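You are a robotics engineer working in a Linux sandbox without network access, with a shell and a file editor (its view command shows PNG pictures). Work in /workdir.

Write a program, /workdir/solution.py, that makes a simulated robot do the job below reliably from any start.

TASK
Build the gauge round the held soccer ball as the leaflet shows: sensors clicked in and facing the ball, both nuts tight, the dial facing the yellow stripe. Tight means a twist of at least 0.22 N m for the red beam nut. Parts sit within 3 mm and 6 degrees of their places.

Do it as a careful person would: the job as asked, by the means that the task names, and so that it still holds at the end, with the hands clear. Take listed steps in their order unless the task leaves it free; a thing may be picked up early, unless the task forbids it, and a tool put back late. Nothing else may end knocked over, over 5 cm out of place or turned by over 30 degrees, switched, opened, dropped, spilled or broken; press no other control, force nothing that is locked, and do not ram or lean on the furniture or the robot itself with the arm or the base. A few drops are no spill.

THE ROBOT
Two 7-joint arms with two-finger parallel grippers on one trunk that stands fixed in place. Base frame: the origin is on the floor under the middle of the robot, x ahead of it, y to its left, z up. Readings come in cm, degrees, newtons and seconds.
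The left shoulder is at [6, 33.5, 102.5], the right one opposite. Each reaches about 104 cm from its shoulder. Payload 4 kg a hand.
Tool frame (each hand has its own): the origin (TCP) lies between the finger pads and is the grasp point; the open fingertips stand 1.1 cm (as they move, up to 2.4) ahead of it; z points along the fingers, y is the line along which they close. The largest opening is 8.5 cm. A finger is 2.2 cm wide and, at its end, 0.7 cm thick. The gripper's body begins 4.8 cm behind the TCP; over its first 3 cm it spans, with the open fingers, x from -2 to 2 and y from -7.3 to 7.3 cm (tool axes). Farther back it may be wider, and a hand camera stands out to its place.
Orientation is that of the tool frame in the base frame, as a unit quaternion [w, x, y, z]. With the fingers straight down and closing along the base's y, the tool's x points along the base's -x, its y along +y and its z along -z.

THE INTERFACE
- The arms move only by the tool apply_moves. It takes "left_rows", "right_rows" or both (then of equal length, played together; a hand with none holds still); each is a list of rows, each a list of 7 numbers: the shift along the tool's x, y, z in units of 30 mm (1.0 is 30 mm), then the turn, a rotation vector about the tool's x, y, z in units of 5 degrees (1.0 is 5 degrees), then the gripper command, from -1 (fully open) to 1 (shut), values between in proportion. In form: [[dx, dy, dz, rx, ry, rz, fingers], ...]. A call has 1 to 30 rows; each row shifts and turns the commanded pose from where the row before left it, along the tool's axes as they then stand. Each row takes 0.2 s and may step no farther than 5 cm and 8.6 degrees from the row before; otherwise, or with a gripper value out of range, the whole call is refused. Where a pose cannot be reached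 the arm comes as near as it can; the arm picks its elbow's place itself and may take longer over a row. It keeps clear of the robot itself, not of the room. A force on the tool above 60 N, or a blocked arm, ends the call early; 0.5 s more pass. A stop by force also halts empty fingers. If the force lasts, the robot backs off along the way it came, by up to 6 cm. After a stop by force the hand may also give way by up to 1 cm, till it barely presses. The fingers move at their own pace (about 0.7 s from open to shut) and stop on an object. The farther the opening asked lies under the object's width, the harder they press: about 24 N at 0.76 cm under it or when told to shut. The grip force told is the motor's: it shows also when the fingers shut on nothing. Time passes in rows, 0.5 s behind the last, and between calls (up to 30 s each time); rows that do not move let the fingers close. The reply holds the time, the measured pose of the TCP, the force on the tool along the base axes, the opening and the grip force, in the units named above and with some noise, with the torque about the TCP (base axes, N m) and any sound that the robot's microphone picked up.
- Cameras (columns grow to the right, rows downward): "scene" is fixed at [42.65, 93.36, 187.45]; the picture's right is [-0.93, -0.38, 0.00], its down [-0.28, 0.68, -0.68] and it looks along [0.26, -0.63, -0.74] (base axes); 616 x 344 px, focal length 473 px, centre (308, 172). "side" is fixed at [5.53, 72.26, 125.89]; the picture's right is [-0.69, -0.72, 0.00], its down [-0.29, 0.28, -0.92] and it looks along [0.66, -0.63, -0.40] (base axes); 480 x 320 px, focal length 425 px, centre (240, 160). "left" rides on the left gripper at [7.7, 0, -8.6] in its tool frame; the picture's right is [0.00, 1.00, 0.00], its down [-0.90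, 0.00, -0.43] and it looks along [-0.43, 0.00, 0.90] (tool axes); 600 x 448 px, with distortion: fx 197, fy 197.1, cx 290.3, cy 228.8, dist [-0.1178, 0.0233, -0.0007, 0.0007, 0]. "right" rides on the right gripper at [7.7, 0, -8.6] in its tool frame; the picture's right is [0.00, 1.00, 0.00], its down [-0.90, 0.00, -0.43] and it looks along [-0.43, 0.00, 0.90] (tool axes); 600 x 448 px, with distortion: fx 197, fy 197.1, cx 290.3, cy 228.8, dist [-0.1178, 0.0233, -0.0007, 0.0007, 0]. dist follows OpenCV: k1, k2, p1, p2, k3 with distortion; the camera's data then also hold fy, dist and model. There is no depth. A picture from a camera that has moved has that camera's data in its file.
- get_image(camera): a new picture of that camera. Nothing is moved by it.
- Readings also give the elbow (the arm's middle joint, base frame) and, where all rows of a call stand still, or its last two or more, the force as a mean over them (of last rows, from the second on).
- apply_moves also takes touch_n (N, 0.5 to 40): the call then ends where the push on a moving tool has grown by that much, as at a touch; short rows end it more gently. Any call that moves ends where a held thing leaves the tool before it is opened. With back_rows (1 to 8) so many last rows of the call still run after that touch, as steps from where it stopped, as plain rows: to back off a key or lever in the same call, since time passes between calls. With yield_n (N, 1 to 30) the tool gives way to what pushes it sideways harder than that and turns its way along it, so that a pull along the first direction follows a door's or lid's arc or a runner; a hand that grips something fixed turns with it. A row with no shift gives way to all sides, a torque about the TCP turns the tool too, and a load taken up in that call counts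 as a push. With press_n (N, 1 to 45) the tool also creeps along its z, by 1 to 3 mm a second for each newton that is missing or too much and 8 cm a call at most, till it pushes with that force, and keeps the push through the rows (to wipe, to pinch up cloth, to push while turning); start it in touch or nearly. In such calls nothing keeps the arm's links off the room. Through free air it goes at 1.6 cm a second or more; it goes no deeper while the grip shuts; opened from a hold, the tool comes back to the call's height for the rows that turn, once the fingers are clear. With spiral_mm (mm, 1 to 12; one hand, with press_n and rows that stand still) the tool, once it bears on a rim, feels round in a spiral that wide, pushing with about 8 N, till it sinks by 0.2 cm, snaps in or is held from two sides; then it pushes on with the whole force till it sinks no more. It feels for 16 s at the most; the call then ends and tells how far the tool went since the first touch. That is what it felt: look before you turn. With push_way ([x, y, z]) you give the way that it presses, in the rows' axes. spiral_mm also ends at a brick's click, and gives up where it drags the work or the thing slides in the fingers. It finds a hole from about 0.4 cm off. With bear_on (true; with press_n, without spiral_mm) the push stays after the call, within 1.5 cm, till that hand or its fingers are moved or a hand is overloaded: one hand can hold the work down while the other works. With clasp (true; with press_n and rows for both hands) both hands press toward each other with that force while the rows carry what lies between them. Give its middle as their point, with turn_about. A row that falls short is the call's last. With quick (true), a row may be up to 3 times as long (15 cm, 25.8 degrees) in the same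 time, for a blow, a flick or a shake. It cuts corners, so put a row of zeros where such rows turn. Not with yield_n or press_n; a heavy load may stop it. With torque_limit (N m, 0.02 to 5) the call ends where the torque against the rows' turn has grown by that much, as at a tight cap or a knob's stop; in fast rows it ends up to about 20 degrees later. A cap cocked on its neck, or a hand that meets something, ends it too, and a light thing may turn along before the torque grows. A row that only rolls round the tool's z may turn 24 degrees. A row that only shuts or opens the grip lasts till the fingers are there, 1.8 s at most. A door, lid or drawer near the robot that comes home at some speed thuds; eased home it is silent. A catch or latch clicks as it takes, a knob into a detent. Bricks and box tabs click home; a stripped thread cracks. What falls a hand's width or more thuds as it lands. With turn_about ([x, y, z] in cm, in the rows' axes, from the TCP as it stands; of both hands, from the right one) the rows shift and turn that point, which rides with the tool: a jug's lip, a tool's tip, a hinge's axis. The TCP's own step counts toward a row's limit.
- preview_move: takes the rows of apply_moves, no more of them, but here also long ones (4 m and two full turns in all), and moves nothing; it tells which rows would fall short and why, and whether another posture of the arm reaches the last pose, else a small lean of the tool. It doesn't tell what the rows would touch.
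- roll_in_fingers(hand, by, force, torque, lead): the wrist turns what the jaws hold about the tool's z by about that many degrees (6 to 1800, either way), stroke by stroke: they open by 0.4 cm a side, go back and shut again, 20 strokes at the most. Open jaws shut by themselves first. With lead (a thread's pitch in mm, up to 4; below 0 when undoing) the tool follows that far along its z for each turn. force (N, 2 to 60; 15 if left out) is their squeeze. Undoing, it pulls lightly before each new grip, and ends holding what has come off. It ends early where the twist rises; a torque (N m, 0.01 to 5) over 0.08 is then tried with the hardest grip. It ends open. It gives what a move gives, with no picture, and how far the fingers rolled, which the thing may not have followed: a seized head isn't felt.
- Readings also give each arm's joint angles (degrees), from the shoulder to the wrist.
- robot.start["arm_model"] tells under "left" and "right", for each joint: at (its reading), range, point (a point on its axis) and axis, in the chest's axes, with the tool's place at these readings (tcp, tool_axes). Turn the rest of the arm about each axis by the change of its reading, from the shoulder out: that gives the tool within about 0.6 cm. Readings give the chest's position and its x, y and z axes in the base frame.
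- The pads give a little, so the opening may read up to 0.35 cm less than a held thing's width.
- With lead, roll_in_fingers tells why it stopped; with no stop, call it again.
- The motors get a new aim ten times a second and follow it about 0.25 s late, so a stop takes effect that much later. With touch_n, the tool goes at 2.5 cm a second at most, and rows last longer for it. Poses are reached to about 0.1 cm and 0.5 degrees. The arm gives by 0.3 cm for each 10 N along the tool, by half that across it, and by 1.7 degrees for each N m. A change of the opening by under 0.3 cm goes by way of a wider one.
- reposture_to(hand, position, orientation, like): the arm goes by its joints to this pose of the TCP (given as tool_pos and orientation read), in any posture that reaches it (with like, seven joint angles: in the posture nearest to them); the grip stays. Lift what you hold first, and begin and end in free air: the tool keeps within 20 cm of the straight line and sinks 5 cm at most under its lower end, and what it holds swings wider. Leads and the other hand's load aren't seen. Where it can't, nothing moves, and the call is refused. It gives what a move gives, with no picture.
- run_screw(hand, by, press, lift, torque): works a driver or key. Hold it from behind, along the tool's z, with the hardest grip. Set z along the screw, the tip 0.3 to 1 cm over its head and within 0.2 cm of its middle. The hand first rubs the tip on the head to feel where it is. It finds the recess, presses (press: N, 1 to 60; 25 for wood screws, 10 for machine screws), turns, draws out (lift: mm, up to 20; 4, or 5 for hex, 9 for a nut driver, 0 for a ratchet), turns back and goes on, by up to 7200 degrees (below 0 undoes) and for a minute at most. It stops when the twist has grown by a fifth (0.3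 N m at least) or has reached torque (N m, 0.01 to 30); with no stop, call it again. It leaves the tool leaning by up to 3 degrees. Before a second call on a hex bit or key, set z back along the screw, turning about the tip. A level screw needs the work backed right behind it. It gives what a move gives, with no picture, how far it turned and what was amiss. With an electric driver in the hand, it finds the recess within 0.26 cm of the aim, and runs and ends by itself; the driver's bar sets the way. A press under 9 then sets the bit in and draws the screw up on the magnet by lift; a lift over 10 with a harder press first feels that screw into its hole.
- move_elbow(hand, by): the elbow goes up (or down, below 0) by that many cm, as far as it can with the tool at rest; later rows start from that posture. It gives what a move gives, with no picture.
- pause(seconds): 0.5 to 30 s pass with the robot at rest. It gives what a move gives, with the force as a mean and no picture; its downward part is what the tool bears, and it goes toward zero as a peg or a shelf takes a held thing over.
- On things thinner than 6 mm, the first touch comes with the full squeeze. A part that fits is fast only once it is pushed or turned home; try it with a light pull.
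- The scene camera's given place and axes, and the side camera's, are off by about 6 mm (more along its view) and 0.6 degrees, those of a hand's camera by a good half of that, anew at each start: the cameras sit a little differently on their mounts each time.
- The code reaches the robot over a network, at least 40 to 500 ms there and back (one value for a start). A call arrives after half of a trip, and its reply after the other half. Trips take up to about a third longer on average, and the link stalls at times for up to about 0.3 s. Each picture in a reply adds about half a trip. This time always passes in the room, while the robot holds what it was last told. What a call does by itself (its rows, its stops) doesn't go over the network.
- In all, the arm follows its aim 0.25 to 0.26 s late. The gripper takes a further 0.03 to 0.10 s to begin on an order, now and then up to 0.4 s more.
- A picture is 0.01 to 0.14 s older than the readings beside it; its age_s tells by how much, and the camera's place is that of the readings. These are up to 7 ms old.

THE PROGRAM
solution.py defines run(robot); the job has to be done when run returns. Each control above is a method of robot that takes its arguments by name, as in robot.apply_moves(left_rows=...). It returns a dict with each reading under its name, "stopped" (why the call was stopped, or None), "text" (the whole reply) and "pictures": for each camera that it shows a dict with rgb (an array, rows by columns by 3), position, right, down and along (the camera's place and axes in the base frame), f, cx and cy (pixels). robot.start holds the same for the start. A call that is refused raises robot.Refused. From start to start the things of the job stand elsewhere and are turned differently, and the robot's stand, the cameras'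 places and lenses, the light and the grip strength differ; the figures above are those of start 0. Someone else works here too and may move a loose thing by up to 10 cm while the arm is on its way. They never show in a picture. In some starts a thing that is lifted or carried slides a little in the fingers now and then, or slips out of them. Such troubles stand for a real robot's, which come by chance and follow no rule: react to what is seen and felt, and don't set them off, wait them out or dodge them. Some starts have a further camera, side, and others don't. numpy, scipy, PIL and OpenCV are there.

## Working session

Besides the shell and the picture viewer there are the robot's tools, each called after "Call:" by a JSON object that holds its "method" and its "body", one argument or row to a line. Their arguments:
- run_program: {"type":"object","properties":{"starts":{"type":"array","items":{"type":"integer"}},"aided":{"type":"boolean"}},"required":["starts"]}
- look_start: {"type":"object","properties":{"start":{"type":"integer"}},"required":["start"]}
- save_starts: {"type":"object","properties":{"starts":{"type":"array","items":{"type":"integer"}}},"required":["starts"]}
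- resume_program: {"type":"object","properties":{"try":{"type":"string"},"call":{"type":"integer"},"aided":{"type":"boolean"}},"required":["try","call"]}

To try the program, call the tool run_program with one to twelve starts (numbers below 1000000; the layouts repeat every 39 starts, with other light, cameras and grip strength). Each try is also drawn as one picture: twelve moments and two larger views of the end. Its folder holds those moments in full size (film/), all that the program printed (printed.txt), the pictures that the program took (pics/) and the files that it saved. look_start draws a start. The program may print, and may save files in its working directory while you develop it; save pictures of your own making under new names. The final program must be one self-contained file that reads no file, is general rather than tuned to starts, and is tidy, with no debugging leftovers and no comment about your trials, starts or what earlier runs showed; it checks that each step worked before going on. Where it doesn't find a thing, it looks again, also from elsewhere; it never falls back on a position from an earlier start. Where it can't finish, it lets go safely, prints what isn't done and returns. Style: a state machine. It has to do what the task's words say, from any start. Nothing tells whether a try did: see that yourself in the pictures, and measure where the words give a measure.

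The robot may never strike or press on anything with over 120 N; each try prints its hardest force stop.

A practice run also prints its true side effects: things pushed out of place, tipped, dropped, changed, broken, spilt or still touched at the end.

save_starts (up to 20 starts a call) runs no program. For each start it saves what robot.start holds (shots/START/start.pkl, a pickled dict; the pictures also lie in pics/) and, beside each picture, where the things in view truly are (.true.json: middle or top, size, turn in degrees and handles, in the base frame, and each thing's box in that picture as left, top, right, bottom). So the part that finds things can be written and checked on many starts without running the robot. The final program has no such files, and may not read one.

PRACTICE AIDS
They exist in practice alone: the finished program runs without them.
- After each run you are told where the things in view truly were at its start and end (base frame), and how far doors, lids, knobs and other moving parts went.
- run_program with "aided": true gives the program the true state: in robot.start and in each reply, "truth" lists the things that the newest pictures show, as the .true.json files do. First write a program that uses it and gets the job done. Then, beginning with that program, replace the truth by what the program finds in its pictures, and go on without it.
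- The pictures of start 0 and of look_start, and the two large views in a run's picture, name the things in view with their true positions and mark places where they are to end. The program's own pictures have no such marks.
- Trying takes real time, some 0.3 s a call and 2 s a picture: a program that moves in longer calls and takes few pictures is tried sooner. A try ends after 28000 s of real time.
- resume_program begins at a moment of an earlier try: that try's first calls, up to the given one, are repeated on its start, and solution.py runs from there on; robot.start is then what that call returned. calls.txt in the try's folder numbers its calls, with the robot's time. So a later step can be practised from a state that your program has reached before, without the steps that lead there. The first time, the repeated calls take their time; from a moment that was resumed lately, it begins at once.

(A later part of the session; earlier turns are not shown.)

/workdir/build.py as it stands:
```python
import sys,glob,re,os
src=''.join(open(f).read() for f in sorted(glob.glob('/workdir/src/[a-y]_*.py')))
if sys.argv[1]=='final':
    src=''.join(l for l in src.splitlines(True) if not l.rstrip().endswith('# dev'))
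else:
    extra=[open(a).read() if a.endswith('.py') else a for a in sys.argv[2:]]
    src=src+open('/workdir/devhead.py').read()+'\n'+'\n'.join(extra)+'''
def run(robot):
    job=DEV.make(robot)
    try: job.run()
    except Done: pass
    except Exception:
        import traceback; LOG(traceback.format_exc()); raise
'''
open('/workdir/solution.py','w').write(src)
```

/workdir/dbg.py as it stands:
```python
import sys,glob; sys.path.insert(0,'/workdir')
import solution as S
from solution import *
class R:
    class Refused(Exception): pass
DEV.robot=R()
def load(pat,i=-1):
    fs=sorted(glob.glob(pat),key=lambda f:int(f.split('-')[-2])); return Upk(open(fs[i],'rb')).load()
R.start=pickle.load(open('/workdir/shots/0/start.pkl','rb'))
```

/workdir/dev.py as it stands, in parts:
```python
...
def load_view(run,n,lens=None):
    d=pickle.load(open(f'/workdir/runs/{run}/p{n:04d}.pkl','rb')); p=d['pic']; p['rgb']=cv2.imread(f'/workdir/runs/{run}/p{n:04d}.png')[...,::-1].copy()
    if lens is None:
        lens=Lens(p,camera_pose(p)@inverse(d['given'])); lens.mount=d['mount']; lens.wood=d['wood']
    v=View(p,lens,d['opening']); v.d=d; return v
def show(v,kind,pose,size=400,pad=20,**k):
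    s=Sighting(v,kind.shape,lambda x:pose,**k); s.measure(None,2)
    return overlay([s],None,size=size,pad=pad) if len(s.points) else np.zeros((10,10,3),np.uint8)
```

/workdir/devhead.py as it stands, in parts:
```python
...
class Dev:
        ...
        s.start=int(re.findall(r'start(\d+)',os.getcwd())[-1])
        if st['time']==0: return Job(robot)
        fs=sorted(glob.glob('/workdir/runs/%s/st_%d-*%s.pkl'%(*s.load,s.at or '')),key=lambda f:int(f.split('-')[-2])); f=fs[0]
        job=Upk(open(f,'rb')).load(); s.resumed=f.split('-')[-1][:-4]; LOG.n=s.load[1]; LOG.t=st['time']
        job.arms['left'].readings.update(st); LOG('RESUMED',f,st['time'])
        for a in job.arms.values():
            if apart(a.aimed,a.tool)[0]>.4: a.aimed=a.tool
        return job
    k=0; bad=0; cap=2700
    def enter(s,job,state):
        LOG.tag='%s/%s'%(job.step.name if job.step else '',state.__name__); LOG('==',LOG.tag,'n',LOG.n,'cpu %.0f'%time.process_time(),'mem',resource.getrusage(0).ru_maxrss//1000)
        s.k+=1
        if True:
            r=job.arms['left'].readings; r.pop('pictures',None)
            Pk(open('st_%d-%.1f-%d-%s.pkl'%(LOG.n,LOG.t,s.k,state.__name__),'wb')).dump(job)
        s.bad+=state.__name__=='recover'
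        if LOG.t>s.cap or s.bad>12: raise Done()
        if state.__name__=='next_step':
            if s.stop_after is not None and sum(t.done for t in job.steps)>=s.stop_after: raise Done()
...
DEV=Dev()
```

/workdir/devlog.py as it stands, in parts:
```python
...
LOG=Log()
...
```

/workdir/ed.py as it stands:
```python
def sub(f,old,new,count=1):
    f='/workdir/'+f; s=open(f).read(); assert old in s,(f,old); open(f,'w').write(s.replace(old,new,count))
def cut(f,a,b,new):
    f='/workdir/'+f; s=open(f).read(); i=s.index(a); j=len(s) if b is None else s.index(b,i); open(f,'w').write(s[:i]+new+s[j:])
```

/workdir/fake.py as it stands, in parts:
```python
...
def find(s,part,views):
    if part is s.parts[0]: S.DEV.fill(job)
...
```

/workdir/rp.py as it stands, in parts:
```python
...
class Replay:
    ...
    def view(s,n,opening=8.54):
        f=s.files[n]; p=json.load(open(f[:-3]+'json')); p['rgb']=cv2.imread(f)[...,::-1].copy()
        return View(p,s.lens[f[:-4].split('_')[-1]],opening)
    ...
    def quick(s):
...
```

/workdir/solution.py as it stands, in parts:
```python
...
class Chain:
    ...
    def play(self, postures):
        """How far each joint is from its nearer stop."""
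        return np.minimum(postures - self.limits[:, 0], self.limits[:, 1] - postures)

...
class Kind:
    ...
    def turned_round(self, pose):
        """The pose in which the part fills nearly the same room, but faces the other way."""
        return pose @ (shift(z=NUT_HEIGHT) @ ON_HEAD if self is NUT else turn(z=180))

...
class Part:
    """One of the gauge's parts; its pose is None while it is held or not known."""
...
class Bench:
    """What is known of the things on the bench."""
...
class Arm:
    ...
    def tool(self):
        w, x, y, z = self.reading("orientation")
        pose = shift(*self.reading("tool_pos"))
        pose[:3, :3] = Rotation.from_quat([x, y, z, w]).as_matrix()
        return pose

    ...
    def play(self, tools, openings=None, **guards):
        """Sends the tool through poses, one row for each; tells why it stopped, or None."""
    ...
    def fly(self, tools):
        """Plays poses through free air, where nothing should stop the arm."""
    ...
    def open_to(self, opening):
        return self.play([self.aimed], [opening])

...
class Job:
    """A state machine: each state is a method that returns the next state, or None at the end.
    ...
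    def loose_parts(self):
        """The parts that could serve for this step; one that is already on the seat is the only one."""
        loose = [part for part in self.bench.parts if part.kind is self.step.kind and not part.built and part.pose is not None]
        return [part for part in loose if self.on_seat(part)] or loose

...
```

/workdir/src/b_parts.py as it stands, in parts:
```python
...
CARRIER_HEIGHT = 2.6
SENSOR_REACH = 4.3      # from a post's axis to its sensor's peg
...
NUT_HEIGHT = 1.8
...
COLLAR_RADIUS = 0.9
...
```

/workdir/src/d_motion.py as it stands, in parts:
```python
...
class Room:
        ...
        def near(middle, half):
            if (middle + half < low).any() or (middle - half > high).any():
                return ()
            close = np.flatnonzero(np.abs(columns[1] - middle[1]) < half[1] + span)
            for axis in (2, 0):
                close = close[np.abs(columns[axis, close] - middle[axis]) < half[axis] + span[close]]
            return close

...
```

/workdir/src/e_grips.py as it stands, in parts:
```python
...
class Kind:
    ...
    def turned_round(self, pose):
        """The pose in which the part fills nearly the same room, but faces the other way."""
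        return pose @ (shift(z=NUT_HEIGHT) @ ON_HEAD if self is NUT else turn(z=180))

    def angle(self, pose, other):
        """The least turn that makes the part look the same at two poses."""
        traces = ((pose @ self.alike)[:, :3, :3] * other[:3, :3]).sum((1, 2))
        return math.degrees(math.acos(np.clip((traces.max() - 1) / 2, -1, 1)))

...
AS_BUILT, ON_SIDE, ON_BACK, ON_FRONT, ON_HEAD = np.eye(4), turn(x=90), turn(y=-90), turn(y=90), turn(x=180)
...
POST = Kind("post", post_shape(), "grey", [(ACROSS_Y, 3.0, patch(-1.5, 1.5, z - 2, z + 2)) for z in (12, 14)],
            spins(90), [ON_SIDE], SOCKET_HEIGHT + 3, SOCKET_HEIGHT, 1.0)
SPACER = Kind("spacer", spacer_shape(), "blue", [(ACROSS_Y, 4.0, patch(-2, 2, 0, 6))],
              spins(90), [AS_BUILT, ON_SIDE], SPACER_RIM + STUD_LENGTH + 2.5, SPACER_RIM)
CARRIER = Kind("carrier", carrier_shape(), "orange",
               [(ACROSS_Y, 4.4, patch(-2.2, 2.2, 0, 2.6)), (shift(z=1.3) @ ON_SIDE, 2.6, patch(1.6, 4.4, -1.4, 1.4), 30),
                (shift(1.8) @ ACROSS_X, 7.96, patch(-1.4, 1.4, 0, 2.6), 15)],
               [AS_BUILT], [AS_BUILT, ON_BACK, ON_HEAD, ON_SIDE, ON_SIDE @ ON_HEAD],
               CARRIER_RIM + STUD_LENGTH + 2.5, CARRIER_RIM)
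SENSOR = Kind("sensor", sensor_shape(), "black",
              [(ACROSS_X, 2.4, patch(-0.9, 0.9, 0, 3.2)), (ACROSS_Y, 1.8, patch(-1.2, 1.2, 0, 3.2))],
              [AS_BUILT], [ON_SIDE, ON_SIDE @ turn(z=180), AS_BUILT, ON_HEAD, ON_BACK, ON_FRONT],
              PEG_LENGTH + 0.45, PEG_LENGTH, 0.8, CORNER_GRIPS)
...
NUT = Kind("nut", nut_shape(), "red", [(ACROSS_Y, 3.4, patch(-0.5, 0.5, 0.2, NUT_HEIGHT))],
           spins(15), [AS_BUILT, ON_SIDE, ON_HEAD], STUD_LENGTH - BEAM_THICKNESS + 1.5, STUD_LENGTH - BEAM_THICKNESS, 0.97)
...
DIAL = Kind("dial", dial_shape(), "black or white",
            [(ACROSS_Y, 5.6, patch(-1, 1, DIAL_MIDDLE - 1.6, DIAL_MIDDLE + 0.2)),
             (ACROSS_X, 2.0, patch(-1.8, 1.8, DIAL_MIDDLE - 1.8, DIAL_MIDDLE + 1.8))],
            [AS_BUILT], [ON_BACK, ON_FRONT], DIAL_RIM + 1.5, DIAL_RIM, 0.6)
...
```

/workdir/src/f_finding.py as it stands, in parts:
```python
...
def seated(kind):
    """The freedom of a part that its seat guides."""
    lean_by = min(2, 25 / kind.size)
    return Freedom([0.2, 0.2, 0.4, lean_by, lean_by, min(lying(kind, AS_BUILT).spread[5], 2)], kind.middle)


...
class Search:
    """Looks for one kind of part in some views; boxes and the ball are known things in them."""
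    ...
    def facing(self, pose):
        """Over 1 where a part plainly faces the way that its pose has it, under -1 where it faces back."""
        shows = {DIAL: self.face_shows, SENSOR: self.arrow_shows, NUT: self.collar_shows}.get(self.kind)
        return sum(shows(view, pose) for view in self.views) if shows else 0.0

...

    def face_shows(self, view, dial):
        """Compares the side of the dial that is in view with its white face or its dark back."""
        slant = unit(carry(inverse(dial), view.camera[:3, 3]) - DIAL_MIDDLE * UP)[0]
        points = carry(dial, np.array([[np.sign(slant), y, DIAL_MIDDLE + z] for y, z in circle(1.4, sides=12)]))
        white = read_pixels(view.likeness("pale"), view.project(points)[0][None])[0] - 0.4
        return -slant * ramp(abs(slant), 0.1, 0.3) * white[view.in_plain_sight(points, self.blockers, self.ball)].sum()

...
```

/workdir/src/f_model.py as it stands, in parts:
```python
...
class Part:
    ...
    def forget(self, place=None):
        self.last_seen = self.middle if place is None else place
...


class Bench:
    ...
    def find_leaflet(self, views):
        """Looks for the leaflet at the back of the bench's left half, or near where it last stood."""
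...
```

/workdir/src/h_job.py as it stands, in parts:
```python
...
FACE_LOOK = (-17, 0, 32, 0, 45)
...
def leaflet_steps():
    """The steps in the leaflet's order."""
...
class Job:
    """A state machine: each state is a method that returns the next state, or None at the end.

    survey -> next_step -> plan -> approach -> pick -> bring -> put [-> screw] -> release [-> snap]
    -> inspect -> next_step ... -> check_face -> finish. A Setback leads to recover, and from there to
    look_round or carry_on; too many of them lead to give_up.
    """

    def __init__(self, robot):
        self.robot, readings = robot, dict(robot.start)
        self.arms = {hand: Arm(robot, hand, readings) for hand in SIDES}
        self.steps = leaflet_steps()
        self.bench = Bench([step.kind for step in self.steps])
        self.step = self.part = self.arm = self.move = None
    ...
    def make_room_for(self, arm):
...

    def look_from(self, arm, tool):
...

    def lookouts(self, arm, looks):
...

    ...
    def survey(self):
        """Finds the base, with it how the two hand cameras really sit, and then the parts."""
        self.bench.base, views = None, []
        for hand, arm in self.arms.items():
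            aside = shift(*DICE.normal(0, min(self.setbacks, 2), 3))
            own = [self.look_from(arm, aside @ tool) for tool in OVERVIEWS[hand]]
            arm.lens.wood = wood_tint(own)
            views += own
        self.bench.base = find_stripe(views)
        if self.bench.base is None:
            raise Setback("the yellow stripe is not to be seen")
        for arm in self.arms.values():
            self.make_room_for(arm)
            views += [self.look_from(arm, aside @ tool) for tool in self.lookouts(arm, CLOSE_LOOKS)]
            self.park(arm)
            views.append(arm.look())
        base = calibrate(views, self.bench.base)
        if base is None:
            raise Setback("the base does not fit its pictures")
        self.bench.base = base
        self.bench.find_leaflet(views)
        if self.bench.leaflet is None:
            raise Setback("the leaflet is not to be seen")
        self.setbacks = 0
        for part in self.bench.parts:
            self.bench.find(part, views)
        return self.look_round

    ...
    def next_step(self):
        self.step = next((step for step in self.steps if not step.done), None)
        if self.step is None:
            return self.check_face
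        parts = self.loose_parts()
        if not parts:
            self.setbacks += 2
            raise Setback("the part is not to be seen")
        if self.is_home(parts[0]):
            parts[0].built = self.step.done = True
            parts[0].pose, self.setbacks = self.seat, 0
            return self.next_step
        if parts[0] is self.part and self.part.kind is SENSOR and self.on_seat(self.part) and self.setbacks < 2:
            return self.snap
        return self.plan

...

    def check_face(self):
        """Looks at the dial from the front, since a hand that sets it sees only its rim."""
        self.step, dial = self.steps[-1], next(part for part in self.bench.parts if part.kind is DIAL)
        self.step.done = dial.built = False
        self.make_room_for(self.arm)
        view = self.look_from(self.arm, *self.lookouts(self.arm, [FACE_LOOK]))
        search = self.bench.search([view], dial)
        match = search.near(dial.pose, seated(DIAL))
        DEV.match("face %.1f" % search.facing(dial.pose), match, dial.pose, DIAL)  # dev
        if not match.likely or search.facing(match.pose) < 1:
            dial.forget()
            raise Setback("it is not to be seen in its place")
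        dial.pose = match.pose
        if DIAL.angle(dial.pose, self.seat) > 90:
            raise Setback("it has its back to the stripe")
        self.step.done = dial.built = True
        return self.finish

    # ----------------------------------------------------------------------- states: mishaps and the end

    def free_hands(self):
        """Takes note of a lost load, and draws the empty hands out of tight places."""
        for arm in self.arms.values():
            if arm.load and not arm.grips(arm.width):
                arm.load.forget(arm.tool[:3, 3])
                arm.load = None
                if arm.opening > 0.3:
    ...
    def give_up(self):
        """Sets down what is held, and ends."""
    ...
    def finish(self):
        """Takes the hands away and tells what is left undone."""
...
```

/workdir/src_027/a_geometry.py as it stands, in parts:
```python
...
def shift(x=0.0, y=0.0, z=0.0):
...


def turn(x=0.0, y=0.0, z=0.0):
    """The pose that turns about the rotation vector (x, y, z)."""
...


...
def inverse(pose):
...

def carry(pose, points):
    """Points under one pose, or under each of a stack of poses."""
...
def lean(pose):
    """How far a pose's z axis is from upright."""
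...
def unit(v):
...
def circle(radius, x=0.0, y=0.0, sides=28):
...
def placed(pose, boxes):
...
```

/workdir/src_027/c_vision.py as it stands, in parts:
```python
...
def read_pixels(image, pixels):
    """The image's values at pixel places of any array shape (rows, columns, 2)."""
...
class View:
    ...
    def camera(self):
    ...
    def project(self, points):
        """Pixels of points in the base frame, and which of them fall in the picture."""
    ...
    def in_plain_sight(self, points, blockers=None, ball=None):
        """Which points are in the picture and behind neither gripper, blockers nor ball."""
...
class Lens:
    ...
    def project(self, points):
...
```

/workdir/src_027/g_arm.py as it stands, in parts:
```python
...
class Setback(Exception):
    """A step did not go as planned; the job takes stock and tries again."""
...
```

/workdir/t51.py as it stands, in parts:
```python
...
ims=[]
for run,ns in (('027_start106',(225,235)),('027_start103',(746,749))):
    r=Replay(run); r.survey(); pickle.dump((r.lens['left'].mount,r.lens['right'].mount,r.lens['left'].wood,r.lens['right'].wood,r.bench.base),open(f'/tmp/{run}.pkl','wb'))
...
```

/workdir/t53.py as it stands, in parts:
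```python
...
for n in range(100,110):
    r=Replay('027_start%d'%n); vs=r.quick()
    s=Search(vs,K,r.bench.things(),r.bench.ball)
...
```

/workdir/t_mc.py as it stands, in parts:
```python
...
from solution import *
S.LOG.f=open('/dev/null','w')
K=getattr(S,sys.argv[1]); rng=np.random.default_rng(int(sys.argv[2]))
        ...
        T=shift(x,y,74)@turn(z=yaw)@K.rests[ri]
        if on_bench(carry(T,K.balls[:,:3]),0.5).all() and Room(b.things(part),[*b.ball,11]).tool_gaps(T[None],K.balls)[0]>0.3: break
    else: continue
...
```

```bash
cd /workdir && export OPENBLAS_NUM_THREADS=1 && cat > e1.py <<'E'
from ed import *
cut('src/h_job.py','    def check_face(self):','    # ----------------------------------------------------------------------- states: mishaps','''    def check_face(self):
        """Looks at the dial from the front, since the hand that sets it sees only its rim."""
        arm, part = self.arm, self.part
        self.make_room_for(arm)
        search = self.bench.search([self.look_from(arm, tool) for tool in self.lookouts(arm, [FACE_LOOK])], part)
        match = search.near(part.pose, seated(DIAL))
        DEV.match("face %.1f" % search.facing(part.pose), match, part.pose, DIAL)  # dev
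        if not match.likely or search.facing(match.pose) < 1:
            part.forget()
            raise Setback("it is not to be seen from the front")
        part.pose = match.pose
        if DIAL.angle(part.pose, self.seat) > 90:
            raise Setback("it has its back to the stripe")
        return self.tick_off

    def tick_off(self):
        self.part.built = self.step.done = True
        self.part.pose, self.setbacks = self.seat, 0
        return self.next_step

''')
sub('src/h_job.py','''            return self.check_face
        parts''','''            return self.finish
        parts''')
sub('src/h_job.py','''            parts[0].built = self.step.done = True
            parts[0].pose, self.setbacks = self.seat, 0
            return self.next_step
''','''            self.part = parts[0]
            return self.check_face if self.part.kind is DIAL else self.tick_off
''')
sub('src/h_job.py','''    -> inspect -> next_step ... -> check_face -> finish. A Setback leads to recover, and from there to
    look_round or carry_on; too many of them lead to give_up.''','''    -> inspect -> next_step [-> check_face] -> tick_off -> next_step ... -> finish. A Setback leads to
    recover, and from there to look_round or carry_on; too many of them lead to give_up.''')
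sub('src/h_job.py','if self.bench.leaflet is None:','if self.bench.leaflet is None and not self.setbacks:')
E
python3 e1.py; python3 build.py dev; cat > t54.py <<'E'
from rp import *
for n in range(100,110):
    r=Replay('027_start%d'%n); vs=r.quick(); t=time.time(); r.bench.find_leaflet(vs); print(n,time.time()-t,flush=True)
r=Replay('027_start106'); vs=r.quick(); b=r.bench; b.find_leaflet(vs)
for p in b.parts: b.find(p,vs)
st=leaflet_steps()
for s in st[:3]:
    p=next(p for p in b.parts if p.kind is s.kind and not p.built); p.pose=b.base@s.seat; p.built=True
sp=next(p for p in b.parts if p.kind is SPACER and not p.built); sp.forget()
vs=[]
for n in (209,213,216,219,222,225,229,232,235,238):
    vs.append(r.view(n))
    if len(vs)>1:
        LOG(n); b.find_leaflet(vs[-4:]); sp.pose=None; b.find(sp,vs[-4:])
        if sp.pose is not None: pickle.dump((b.leaflet,sp.pose),open('/tmp/sp.pkl','wb'))
E
timeout 500 python3 t54.py | cat
```

```text
leaflet [95.12 23.84 74.03][-0.  0. -1.] 0.99 373 0.72
100 1.4671099185943604
leaflet [97.93 23.08 74.01][-0.   0.  -0.5] 0.98 361 0.78
101 1.5980510711669922
leaflet [98.64 27.08 74.  ][ 0.1 -0.  -0.1] 0.99 339 0.72
102 1.5115842819213867
leaflet [95.63 24.05 74.  ][-0.  -0.   0.1] 0.98 369 0.70
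103 1.1842460632324219
leaflet [97.02 25.53 74.  ][-0.  -0.  -5.1] 0.97 351 0.75
104 1.2288904190063477
leaflet [98.13 19.95 74.04][-0.   0.1 -0.5] 0.98 366 0.77
105 1.209355115890503
leaflet [98.45 27.31 74.  ][0.  0.  0.8] 0.99 346 0.71
106 1.1763200759887695
leaflet [98.56 27.14 74.04][ 0.   0.1 -0. ] 0.99 348 0.76
107 1.4609277248382568
leaflet [95.09 24.61 74.02][ 0.   0.  -0.4] 0.98 369 0.74
108 1.617591142654419
leaflet [97.86 27.71 73.98][-0.  -0.  -0.6] 1.00 349 0.74
109 1.5752308368682861
leaflet [98.45 27.31 74.  ][0.  0.  0.8] 0.99 346 0.71
  found beam [76.  32.5 74.7] lean 0 yaw -7 sup 0.96 n 1543 sc 0.75 
  found post [76.6 16.6 75.4] lean 90 yaw 90 sup 0.76 n 1019 sc 0.72 
  found post [74.3 22.7 75.4] lean 90 yaw 87 sup 0.70 n 915 sc 0.75 
  found spacer [ 83.2 -48.9  77. ] lean 0 yaw -64 sup 0.92 n 844 sc 0.84 
  found spacer [ 83.9 -36.1  77. ] lean 0 yaw -12 sup 0.92 n 839 sc 0.83 
  found carrier [ 72.7 -54.2  75.3] lean 0 yaw -102 sup 0.93 n 914 sc 0.76 
  found carrier [ 66.9 -38.8  75.3] lean 0 yaw -75 sup 0.87 n 959 sc 0.77 
  found nut [ 57.  -30.   74.9] lean 0 yaw 48 sup 0.90 n 374 sc 0.74 
  found nut [58.8 10.4 74.9] lean 0 yaw -21 sup 0.94 n 391 sc 0.74 
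  found bush [57.4 -1.7 75.2] lean 0 yaw -106 sup 0.83 n 495 sc 0.73 
  found dial [ 57.8 -51.7  80.5] lean 0 yaw -4 sup 0.83 n 239 sc 0.68 
  found sensor [ 58.2 -45.   79.3] lean 0 yaw -92 sup 0.91 n 450 sc 0.78 
  found sensor [ 58.6 -39.5  79.4] lean 0 yaw -93 sup 0.92 n 660 sc 0.77 
213
leaflet [99.7  27.34 74.01][0.  0.  3.1] 0.92 287 0.60
  found spacer [97.5 13.8 75.9] lean 90 yaw 5 sup 0.96 n 226 sc 0.78 
  found spacer [97.6 13.8 75.8] lean 89 yaw 5 sup 0.89 n 257 sc 0.80 
  found spacer [97.5 13.8 75.9] lean 90 yaw 5 sup 0.96 n 226 sc 0.78 
216
leaflet [99.68 27.33 74.  ][0.  0.  3.1] 0.91 367 0.61
  found spacer [97.5 13.8 76. ] lean 90 yaw 5 sup 0.96 n 300 sc 0.82 
  found spacer [97.6 13.8 75.9] lean 90 yaw 5 sup 0.96 n 341 sc 0.84 
  found spacer [97.5 13.8 76. ] lean 90 yaw 5 sup 0.96 n 300 sc 0.82 
219
leaflet [99.72 27.33 74.  ][0.  0.  3.1] 0.88 437 0.64
  found spacer [97.5 13.8 76. ] lean 90 yaw 5 sup 0.96 n 424 sc 0.84 
  found spacer [97.5 13.8 76. ] lean 90 yaw 4 sup 0.97 n 443 sc 0.86 
  found spacer [97.5 13.8 76. ] lean 90 yaw 5 sup 0.96 n 424 sc 0.84 
222
leaflet [99.7  27.34 74.01][-0.   0.   3.2] 0.80 276 0.61
  found spacer [97.5 13.8 76. ] lean 90 yaw 5 sup 0.96 n 303 sc 0.83 
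  found spacer [97.5 13.8 76. ] lean 90 yaw 4 sup 0.93 n 344 sc 0.85 
  found spacer [97.5 13.8 76. ] lean 90 yaw 5 sup 0.96 n 303 sc 0.83 
225
leaflet [99.76 27.35 74.03][0.  0.1 3. ] 0.86 289 0.61
  found spacer [97.5 13.8 76. ] lean 90 yaw -175 sup 0.98 n 307 sc 0.84 
  found spacer [97.6 13.8 76. ] lean 90 yaw -176 sup 0.99 n 310 sc 0.85 
  found spacer [97.5 13.8 76. ] lean 90 yaw -175 sup 0.98 n 307 sc 0.84 
229
leaflet [99.76 27.35 74.04][0.1 0.1 3. ] 0.90 220 0.60
  found spacer [97.6 13.8 75.9] lean 90 yaw -176 sup 0.99 n 221 sc 0.82 
  found spacer [97.6 13.8 76. ] lean 90 yaw -176 sup 0.99 n 222 sc 0.81 
  found spacer [97.6 13.8 75.9] lean 90 yaw -176 sup 0.99 n 221 sc 0.82 
232
leaflet [99.75 27.33 74.05][0.1 0.1 3.1] 0.91 137 0.55
  found spacer [97.5 13.8 76. ] lean 90 yaw -175 sup 0.98 n 110 sc 0.76 
  found spacer [97.5 13.8 76. ] lean 90 yaw -176 sup 0.98 n 110 sc 0.77 
  found spacer [97.5 13.8 76. ] lean 90 yaw -175 sup 0.98 n 110 sc 0.76 
235
leaflet [99.75 27.32 74.04][0.1 0.1 3.1] 0.91 254 0.59
  found spacer [97.6 13.8 76. ] lean 90 yaw -175 sup 0.91 n 263 sc 0.80 
  found spacer [97.6 13.8 75.9] lean 90 yaw -175 sup 0.90 n 261 sc 0.80 
  found spacer [97.6 13.8 76. ] lean 90 yaw -175 sup 0.91 n 263 sc 0.80 
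238
leaflet [99.73 27.32 74.03][0.1 0.  3.1] 0.88 211 0.58
  found spacer [97.5 13.8 76. ] lean 90 yaw -175 sup 0.82 n 292 sc 0.78 
  found spacer [97.6 13.8 75.9] lean 90 yaw -175 sup 0.81 n 287 sc 0.79 
  found spacer [97.5 13.8 76. ] lean 90 yaw -175 sup 0.82 n 292 sc 0.78 
```

```bash
cd /workdir && export OPENBLAS_NUM_THREADS=1 && mkdir -p /tmp/mvsol; cp solution.py /tmp/mvsol/; sed -i 's/K.balls)\[0\]>0.3: break/K.balls)[0]>(-0.5 if fixed else 0.3): break/' t_mc.py; (LX=100.2 timeout 500 python3 t_mc.py SPACER 1 4 "[(97.5,13.8,5,1),(97.5,13.8,185,1),(97.5,30,0,0),(96.8,8,90,1)]" > /tmp/o1.txt &  LX=99 timeout 500 python3 t_mc.py NUT 1 3 "[(97.2,13.8,5,0),(97.2,23.8,185,2),(90,-10,0,0)]" > /tmp/o2.txt; wait); cat /tmp/o1.txt /tmp/o2.txt
```

```text
spacer 18 (98,14,5,1) lF 6.0 [ yaw-15 pitch50 camup >  yaw-75 pitch50 camup] -> [62. 16.] lean 90 | l 3.2 [ yaw159 pitch0 camup >  yaw-90 pitch90 camup] 11s 156MB
spacer 37 (98,14,185,1) lF 5.7 [ yaw-15 pitch50 camup >  yaw-15 pitch50 camup] -> [75. 23.] lean 90 | l 3.7 [ yaw-85 pitch10 camdown >  yaw-0 pitch80 camup] 11s 160MB
spacer 15 (97,8,90,1) lF 5.4 [ yaw-30 pitch60 camup >  yaw-0 pitch60 camup] -> [75. 23.] lean 90 | l 3.6 [ yaw30 pitch10 camup >  yaw-0 pitch100 camup] 12s 163MB
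nut 18 (97,14,5,0) l 8.0 [ yaw-10 pitch40 camup >  yaw30 pitch40 camup] 5s 145MB
nut 37 (97,24,185,2) l 16.7 [ yaw-10 pitch40 camup >  yaw60 pitch50 camdown] -> [62. 16.] lean 90 | l 8.0 [ yaw-120 pitch50 camdown >  yaw30 pitch40 camup] 25s 340MB
nut 3 (90,-10,0,0) NOWAY 11s 340MB
```

```bash
cd /workdir && export OPENBLAS_NUM_THREADS=1 && cat > t55.py <<'E'
from rp import *
ims=[];out=[]
for n in range(100,110):
    r=Replay('027_start%d'%n); vs=r.quick(); b=r.bench; LOG.f=open('/dev/null','w')
    for p in b.parts:
        if p.kind in (CARRIER,SPACER): b.find(p,vs[:2]+vs[3:7])
    for p in b.parts:
        if p.kind is not CARRIER: continue
        s=b.search(vs,p)
        for view in vs[:2]+vs[3:7]:
            eye=carry(inverse(p.pose),view.camera[:3,3])-[4.3,0,1.3]
            rings=carry(p.pose,np.array([[*q,2.6] for rad in (0.25,1.05) for q in circle(rad,4.3,sides=24)]))
            seen=view.in_plain_sight(rings,s.blockers,s.ball).reshape(2,-1).all(0)
            if seen.sum()<20: continue
            light=np.log(read_pixels(view.smooth,view.project(rings)[0][None])[0].sum(1)+10).reshape(2,-1)[:,seen]
            out.append((np.linalg.norm(eye),unit(eye)[2],np.median(light[1]-light[0])))
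            if unit(eye)[2]>.97 and len(ims)<12:
                u,v=view.project(rings[:1])[0][0].astype(int); c=view.smooth[max(v-40,0):v+40,max(u-40,0):u+40]
                ims.append(cv2.resize((255*(c/255)**.6).astype('u1'),(260,260),interpolation=cv2.INTER_CUBIC))
o=np.array(out); o=o[np.argsort(o[:,2])]; print(len(o)); print(o[:14].T); print(np.percentile(o[:,2],[25,50,75]))
while len(ims)<12: ims.append(0*ims[0])
cv2.imwrite('v1.png',np.vstack([np.hstack(ims[:6]),np.hstack(ims[6:])])[...,::-1])
E
timeout 550 python3 t55.py
```

```text
100
[[59.51 41.35 58.27 48.26 44.06 44.2  41.22 43.45 58.79 58.49 41.67 47.84 33.26 32.49]
 [ 0.59  0.98  0.62  0.73  0.92  0.91  0.98  0.94  0.61  0.6   0.99  0.75  0.89  0.92]
 [ 0.59  0.64  0.66  0.68  0.68  0.69  0.7   0.72  0.73  0.75  0.75  0.76  0.78  0.79]]
[0.85 0.93 1.02]
```

View /workdir/v1.png

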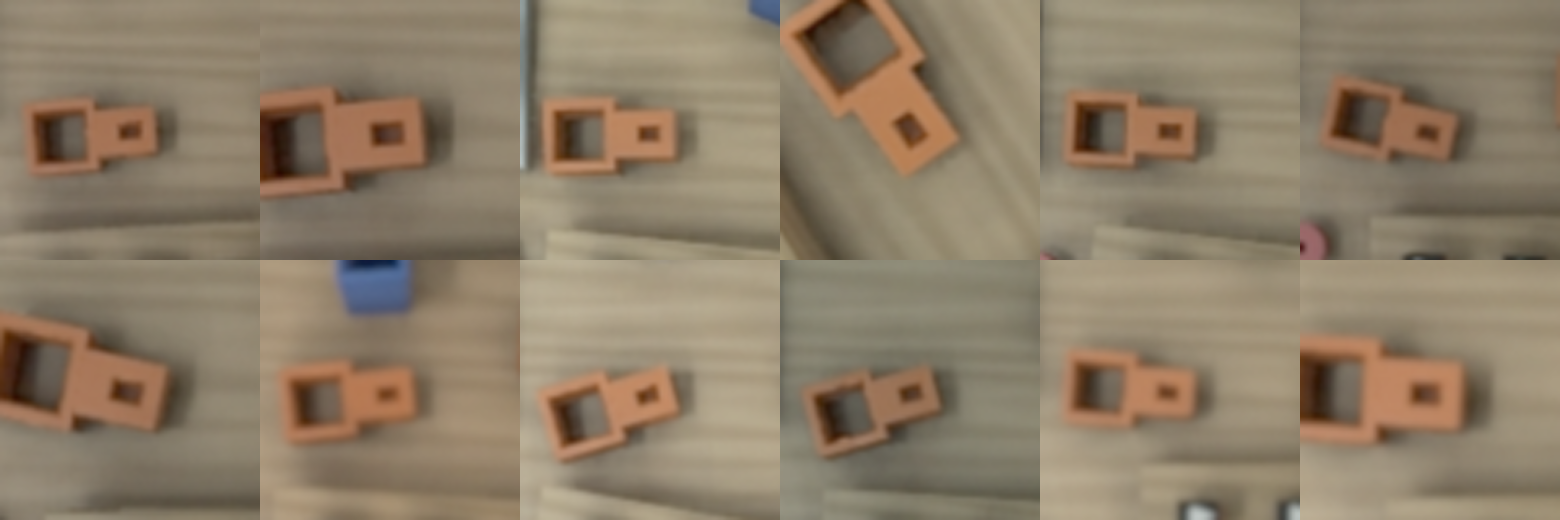

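```bash
cd /workdir && export OPENBLAS_NUM_THREADS=1 && cat > e1.py <<'E'
from ed import *
cut('src/f_finding.py','        shows = {DIAL: self.face_shows','    def face_shows','''        shows = {DIAL: self.face_shows, SENSOR: self.arrow_shows, NUT: self.collar_shows, CARRIER: self.socket_shows}
        return sum(shows[self.kind](view, pose) for view in self.views) if self.kind in shows else 0.0

    def light_on_rings(self, view, frame, radii):
        """The log brightness round some rings in a frame's x-y plane, wherever all of them are in sight."""
        rings = carry(frame, np.array([[*point, 0] for radius in radii for point in circle(radius, sides=24)]))
        seen = view.in_plain_sight(rings, self.blockers, self.ball).reshape(len(radii), -1).all(0)
        return np.log(read_pixels(view.smooth, view.project(rings)[0][None])[0].sum(1) + 10).reshape(len(radii), -1)[:, seen]

    def collar_shows(self, view, nut):
        """Compares the side of the nut that is in view with its plain top or its collar, which has a shadow round it."""
        eye = carry(inverse(nut), view.camera[:3, 3])
        radii = COLLAR_RADIUS + np.array([-0.12, 0.12, 0.23, 0.47])
        light = self.light_on_rings(view, nut @ shift(z=NUT_HEIGHT * (eye[2] > 0)), radii)
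        if light.shape[1] < 8 or np.linalg.norm(eye) > 25 or abs(unit(eye)[2]) < 0.8:
            return 0.0
        step = np.median(light[0] - light[1]) - np.median(light[2] - light[3])
        return np.sign(eye[2]) * (0.05 - step) / 0.03

    def socket_shows(self, view, carrier):
        """Compares the side of the carrier's arm that is in view with its top, which has the dark socket, or its underside."""
        eye = carry(inverse(carrier @ shift(SENSOR_REACH, 0, CARRIER_HEIGHT / 2)), view.camera[:3, 3])
        light = self.light_on_rings(view, carrier @ shift(SENSOR_REACH, 0, CARRIER_HEIGHT * (eye[2] > 0)), (0.3, 1.05))
        if light.shape[1] < 16 or np.linalg.norm(eye) > 50 or abs(unit(eye)[2]) < 0.35:
            return 0.0
        return np.sign(eye[2]) * min((np.median(light[1]) - light[0].min() - 0.25) / 0.1, 2.5)

''')
sub('src/e_grips.py','''        return pose @ (shift(z=NUT_HEIGHT) @ ON_HEAD if self is NUT else turn(z=180))''',
'''        return pose @ (shift(z=self.extent[2]) @ ON_HEAD if self in (NUT, CARRIER) else turn(z=180))''')
E
python3 e1.py; cat > t56.py <<'E'
from dev import *
print(NUT.extent,CARRIER.extent)
import collections
res=collections.defaultdict(list)
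for f in sorted(glob.glob('runs/02[0-6]*/m0*.pkl')):
    run=f.split('/')[1]; n=int(f[-8:-4])
    try: d=pickle.load(open(f'runs/{run}/p{n:04d}.pkl','rb'))
    except Exception: continue
    if 'carrier' not in d['tag']: continue
    v=load_view(run,n); m=pickle.load(open(f,'rb')); s=Search([v],CARRIER,[],np.array([71.8,-9.8,90.1]))
    x=s.facing(m['pose']); res[d['tag'].split('/')[1]].append(round(float(x),1))
    if x<2.5 and x!=0 or lean(m['pose'])>30: print(run,n,d['tag'],x,lean(m['pose']))
for k,v in res.items(): print(k,collections.Counter(v))
E
timeout 500 python3 t56.py
```

```text
[3.354 3.354 1.8  ] [7.96 4.36 2.6 ]
020_start10 165 right carrier/inspect -1.5390777587890625 0.9685597652451493
020_start11 182 right carrier/inspect -1.993570327758789 1.3948964862404722
020_start12 168 right carrier/inspect -1.0926628112792969 1.4401521236083574
020_start12 203 left carrier/inspect -0.27672767639160156 1.1170568368204863
020_start13 162 right carrier/inspect -1.0254335403442383 1.2130727760392612
020_start13 171 left carrier/pick -1.5093994140625 0.30790053423018726
020_start14 157 right carrier/inspect -1.2467765808105469 1.0977689519740528
020_start15 191 right carrier/inspect -1.670384407043457 1.0553182363418507
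020_start8 154 right carrier/inspect -1.493220329284668 0.7003423136676517
020_start9 237 right carrier/inspect -0.8346796035766602 1.2557942335129526
020_start9 291 left carrier/inspect 0.9162807464599609 0.8297029291981934
021_start16 242 right carrier/inspect -0.6304073333740234 1.245728245916494
021_start17 189 right carrier/inspect -0.8236885070800781 2.081784791903059
021_start19 196 right carrier/inspect -1.6457462310791016 1.107493372724077
021_start21 174 right carrier/inspect -1.6563129425048828 0.6903946028460021
021_start22 187 right carrier/inspect -1.7999505996704102 0.6548374443864886
021_start23 204 right carrier/inspect -1.6995906829833984 1.1051454120153845
021_start24 204 right carrier/inspect -1.5553951263427734 0.8033901760762588
025_start18 232 right carrier/inspect -1.1241388320922852 1.169595650352152
025_start19 150 right carrier/pick -1.3018560409545898 0.12949864211132525
025_start19 222 right carrier/inspect -1.2810707092285156 1.0300651285907232
025_start20 196 right carrier/inspect -0.27198314666748047 0.17350672189860944
025_start20 226 left carrier/pick -2.1891403198242188 0.008764354230228163
025_start20 295 left carrier/inspect 1.0768556594848633 1.1757163074475123
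025_start23 181 right carrier/inspect -0.3565406799316406 0.10277103535499293
025_start24 219 right carrier/inspect -1.5140056610107422 0.13463327061377797
025_start24 294 left carrier/inspect 1.3078069686889648 1.0363043472864049
025_start25 195 right carrier/inspect -1.1983823776245117 1.2005575083160795
025_start26 163 right carrier/approach 0.17220497131347656 0.18344127837712929
025_start26 208 right carrier/inspect -1.5452909469604492 0.7790556436814929
025_start27 195 right carrier/inspect -1.3318634033203125 1.6403119246363478
025_start28 223 right carrier/inspect -1.2571048736572266 0.46397342012299114
025_start28 263 left carrier/approach -2.0775985717773438 0.0003827468303611056
025_start29 211 right carrier/inspect -1.7440128326416016 0.246155414527743
025_start29 220 left carrier/approach -2.5 179.8553635754866
026_start32 272 right carrier/inspect -1.3720130920410156 1.3104211428782906
approach Counter({2.5: 114, 0.2: 1, -2.1: 1, -2.5: 1})
pick Counter({2.5: 98, 0.0: 12, -1.5: 1, -1.3: 1, -2.2: 1})
put Counter({2.5: 96, 0.0: 9})
inspect Counter({2.5: 73, -1.5: 4, -1.7: 4, -1.3: 3, -1.1: 2, -0.3: 2, -1.2: 2, -0.8: 2, -1.6: 2, -2.0: 1, -1.0: 1, 0.9: 1, -0.6: 1, -1.8: 1, 1.1: 1, -0.4: 1, 1.3: 1, -1.4: 1})
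carry_on Counter({0.0: 1, 2.5: 1})
```

```bash
cd /workdir && export OPENBLAS_NUM_THREADS=1 && cat > t56.py <<'E'
from dev import *
import collections
res=collections.defaultdict(list); ims=[]
posts=[b for y in (-27.3,7.7) for b in placed(shift(71.8,y,75.2),POST.shape.boxes)]
for f in sorted(glob.glob('runs/02[0-6]*/m0*.pkl')):
    run=f.split('/')[1]; n=int(f[-8:-4])
    try: d=pickle.load(open(f'runs/{run}/p{n:04d}.pkl','rb'))
    except Exception: continue
    if 'carrier' not in d['tag']: continue
    v=load_view(run,n); m=pickle.load(open(f,'rb')); s=Search([v],CARRIER,posts,np.array([71.8,-9.8,90.1]))
    x=s.facing(m['pose']); res[d['tag'].split('/')[1]].append(round(float(x),1))
    if x<2.5 and x!=0 or lean(m['pose'])>30:
        print(run,n,d['tag'],x,lean(m['pose'])); im=show(v,CARRIER,m['pose'],300); ims.append(np.pad(im,((0,301-im.shape[0]),(0,301-im.shape[1]),(0,0))))
for k,v in res.items(): print(k,collections.Counter(v))
ims=ims[:10]
while len(ims)<10: ims.append(0*ims[0])
cv2.imwrite('v1.png',np.vstack([np.hstack(ims[:5]),np.hstack(ims[5:])])[...,::-1])
E
timeout 500 python3 t56.py
```

```text
020_start13 171 left carrier/pick -1.5093994140625 0.30790053423018726
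025_start19 150 right carrier/pick -1.3018560409545898 0.12949864211132525
025_start20 226 left carrier/pick -2.1891403198242188 0.008764354230228163
025_start26 163 right carrier/approach 0.17220497131347656 0.18344127837712929
025_start28 263 left carrier/approach -2.0775985717773438 0.0003827468303611056
025_start29 220 left carrier/approach -2.5 179.8553635754866
approach Counter({2.5: 114, 0.2: 1, -2.1: 1, -2.5: 1})
pick Counter({2.5: 98, 0.0: 12, -1.5: 1, -1.3: 1, -2.2: 1})
put Counter({2.5: 96, 0.0: 9})
inspect Counter({2.5: 53, 0.0: 50})
carry_on Counter({0.0: 1, 2.5: 1})
```

View /workdir/v1.png

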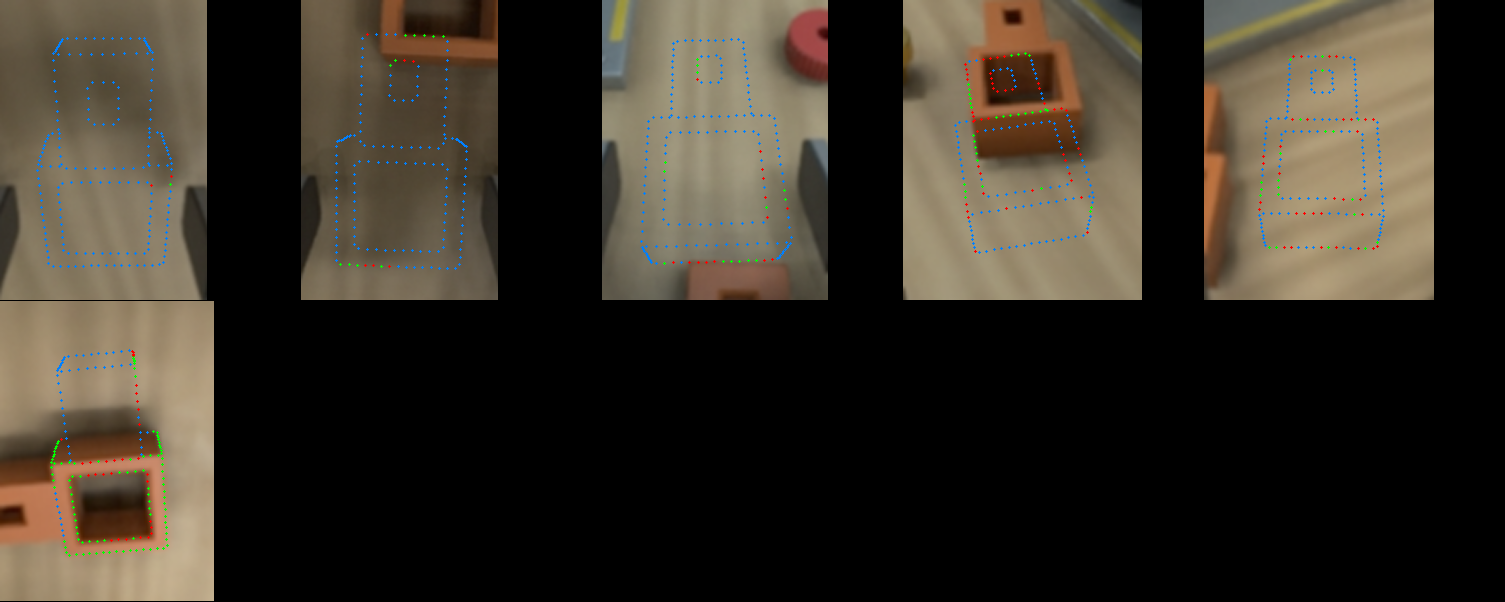

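```bash
cd /workdir && export OPENBLAS_NUM_THREADS=1 && sed -i 's/s.bad>12/s.bad>s.most/; s/k=0; bad=0; cap=2700/k=0; bad=0; cap=2700; most=12/' devhead.py && cat > x5.py <<'E'
DEV.cap=3300; DEV.most=40
_bring,_plan,_give_up=Job.bring,Job.plan,Job.give_up
ODDS=dict(post=.12,spacer=.2,carrier=.35,sensor=.4,beam=.2,nut=.35,bush=.6,dial=.75)
def drops():
    if not hasattr(DEV,'drops'):
        g=np.random.default_rng(DEV.start+1000)
        DEV.drops={s.name:int(g.integers(7,42)) for s in leaflet_steps() if g.random()<ODDS[s.kind.name]}
        DEV.flip='dial' not in DEV.drops
        LOG('DROPS',DEV.drops)
    return DEV.drops
def bring(self):
    k=drops().pop(self.step.name,None)
    if k is None: return _bring(self)
    arm=self.arm
    def f(tools):
        del arm.fly
        j=max(6,min(k,len(tools)-2))
        arm.fly(tools[:j-4])
        arm.play(tools[j-4:j+1],[0]*2+[min(arm.width+1.5,8.5)]*3)
        arm.play([arm.aimed]*3)
        LOG('INJECT',self.step.name,j,len(tools),arm.tool[:3,3])
        arm.open_to(0)
        raise Setback('INJECTED at %s'%arm.tool[:3,3].round())
    arm.fly=f
    return _bring(self)
def plan(self):
    drops()
    if self.step.kind is DIAL and DEV.flip:
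        DEV.flip=False; p=self.loose_parts()[0]; p.pose=DIAL.turned_round(p.pose); print('FLIPPED')
    return _plan(self)
def give_up(self):
    r=_give_up(self)
    if self.step and self.step.kind in (SENSOR,NUT) and not self.arm.load:
        print('SKIPPED',self.step.name); self.step.done=True; self.setbacks=0
        bad=[p for p in self.bench.parts if p.kind is self.step.kind and not p.built]
        p=self.part if self.part in bad else bad[0]
        p.built=True
        if p.pose is None: self.bench.parts.remove(p)
        return self.next_step
    return r
Job.bring,Job.plan,Job.give_up=bring,plan,give_up
E
python3 build.py dev x5.py; cp solution.py /tmp/fsol/; cat > /tmp/st.py <<'E'
_f=S.Bench.find; _nh=S.Part.note_hole
def nh(p): p.old=p.pose; _nh(p)
S.Part.note_hole=nh
def f2(s,part,views):
    if hasattr(part,'old') and part.pose is None: part.pose=part.old
    elif part.pose is None: _f(s,part,views)
S.Bench.find=f2
S.Job.seek=lambda s,parts,views:[s.bench.find(p,views) for p in parts]
E
(timeout 550 python3 fake.py 34 "exec(open('/tmp/st.py').read())" > /tmp/o1.txt 2>&1 & timeout 550 python3 fake.py 35 "exec(open('/tmp/st.py').read())" > /tmp/o2.txt 2>&1; wait); cat /tmp/o1.txt /tmp/o2.txt; grep -h "robot time\|DROPS" /tmp/f_start3[45]/log.txt
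python3 - <<'E'
import numpy as np
ODDS=dict(post=.12,spacer=.2,carrier=.35,sensor=.4,beam=.2,nut=.35,bush=.6,dial=.75)
st=[f'{s} {k}' for k in('post','spacer','carrier','sensor') for s in 'rl']+['beam','r nut','l nut','bush','dial']
for n in range(34,50):
    g=np.random.default_rng(n+1000); print(n,{s:int(g.integers(7,42)) for s in st if g.random()<ODDS[s.split()[-1]]})
E
```

```text
right spacer: INJECTED at [ 72. -29. 114.]
right carrier: INJECTED at [ 59. -26.  81.]
left carrier: INJECTED at [58.  3. 81.]
left nut: INJECTED at [63. 18. 82.]
dial: INJECTED at [ 65. -21. 113.]
The gauge is built.
left carrier: INJECTED at [59. 10. 82.]
left nut: INJECTED at [ 71.   8. 110.]
bush: INJECTED at [ 65.   2. 104.]
dial: INJECTED at [ 67. -18. 115.]
The gauge is built.
DROPS {'right spacer': 38, 'right carrier': 39, 'left carrier': 38, 'left nut': 12, 'dial': 23}
robot time 732.13 cpu 120.32
DROPS {'left carrier': 36, 'left nut': 37, 'bush': 22, 'dial': 25}
robot time 698.72 cpu 100.86
34 {'r spacer': 38, 'r carrier': 39, 'l carrier': 38, 'l nut': 12, 'dial': 23}
35 {'l carrier': 36, 'l nut': 37, 'bush': 22, 'dial': 25}
36 {'l spacer': 38, 'l carrier': 16}
37 {'r nut': 17}
38 {'l post': 16, 'beam': 20, 'bush': 32, 'dial': 29}
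39 {'l nut': 18, 'bush': 28, 'dial': 17}
40 {'r carrier': 25, 'r sensor': 36, 'dial': 12}
41 {'r nut': 16, 'bush': 32}
42 {'r carrier': 22, 'l sensor': 27, 'beam': 19, 'bush': 15, 'dial': 8}
43 {'l post': 23, 'l spacer': 20, 'l carrier': 38, 'r sensor': 36, 'bush': 27, 'dial': 14}
44 {'r post': 34, 'l post': 37, 'bush': 25, 'dial': 29}
45 {'r sensor': 11, 'l sensor': 10, 'bush': 29, 'dial': 41}
46 {'r post': 23, 'l carrier': 35, 'r nut': 7, 'l nut': 26, 'bush': 40, 'dial': 36}
47 {'l carrier': 29, 'dial': 8}
48 {'l post': 34, 'r carrier': 39, 'l carrier': 29, 'r sensor': 7, 'l sensor': 8, 'dial': 10}
49 {'r nut': 8, 'dial': 29}
```

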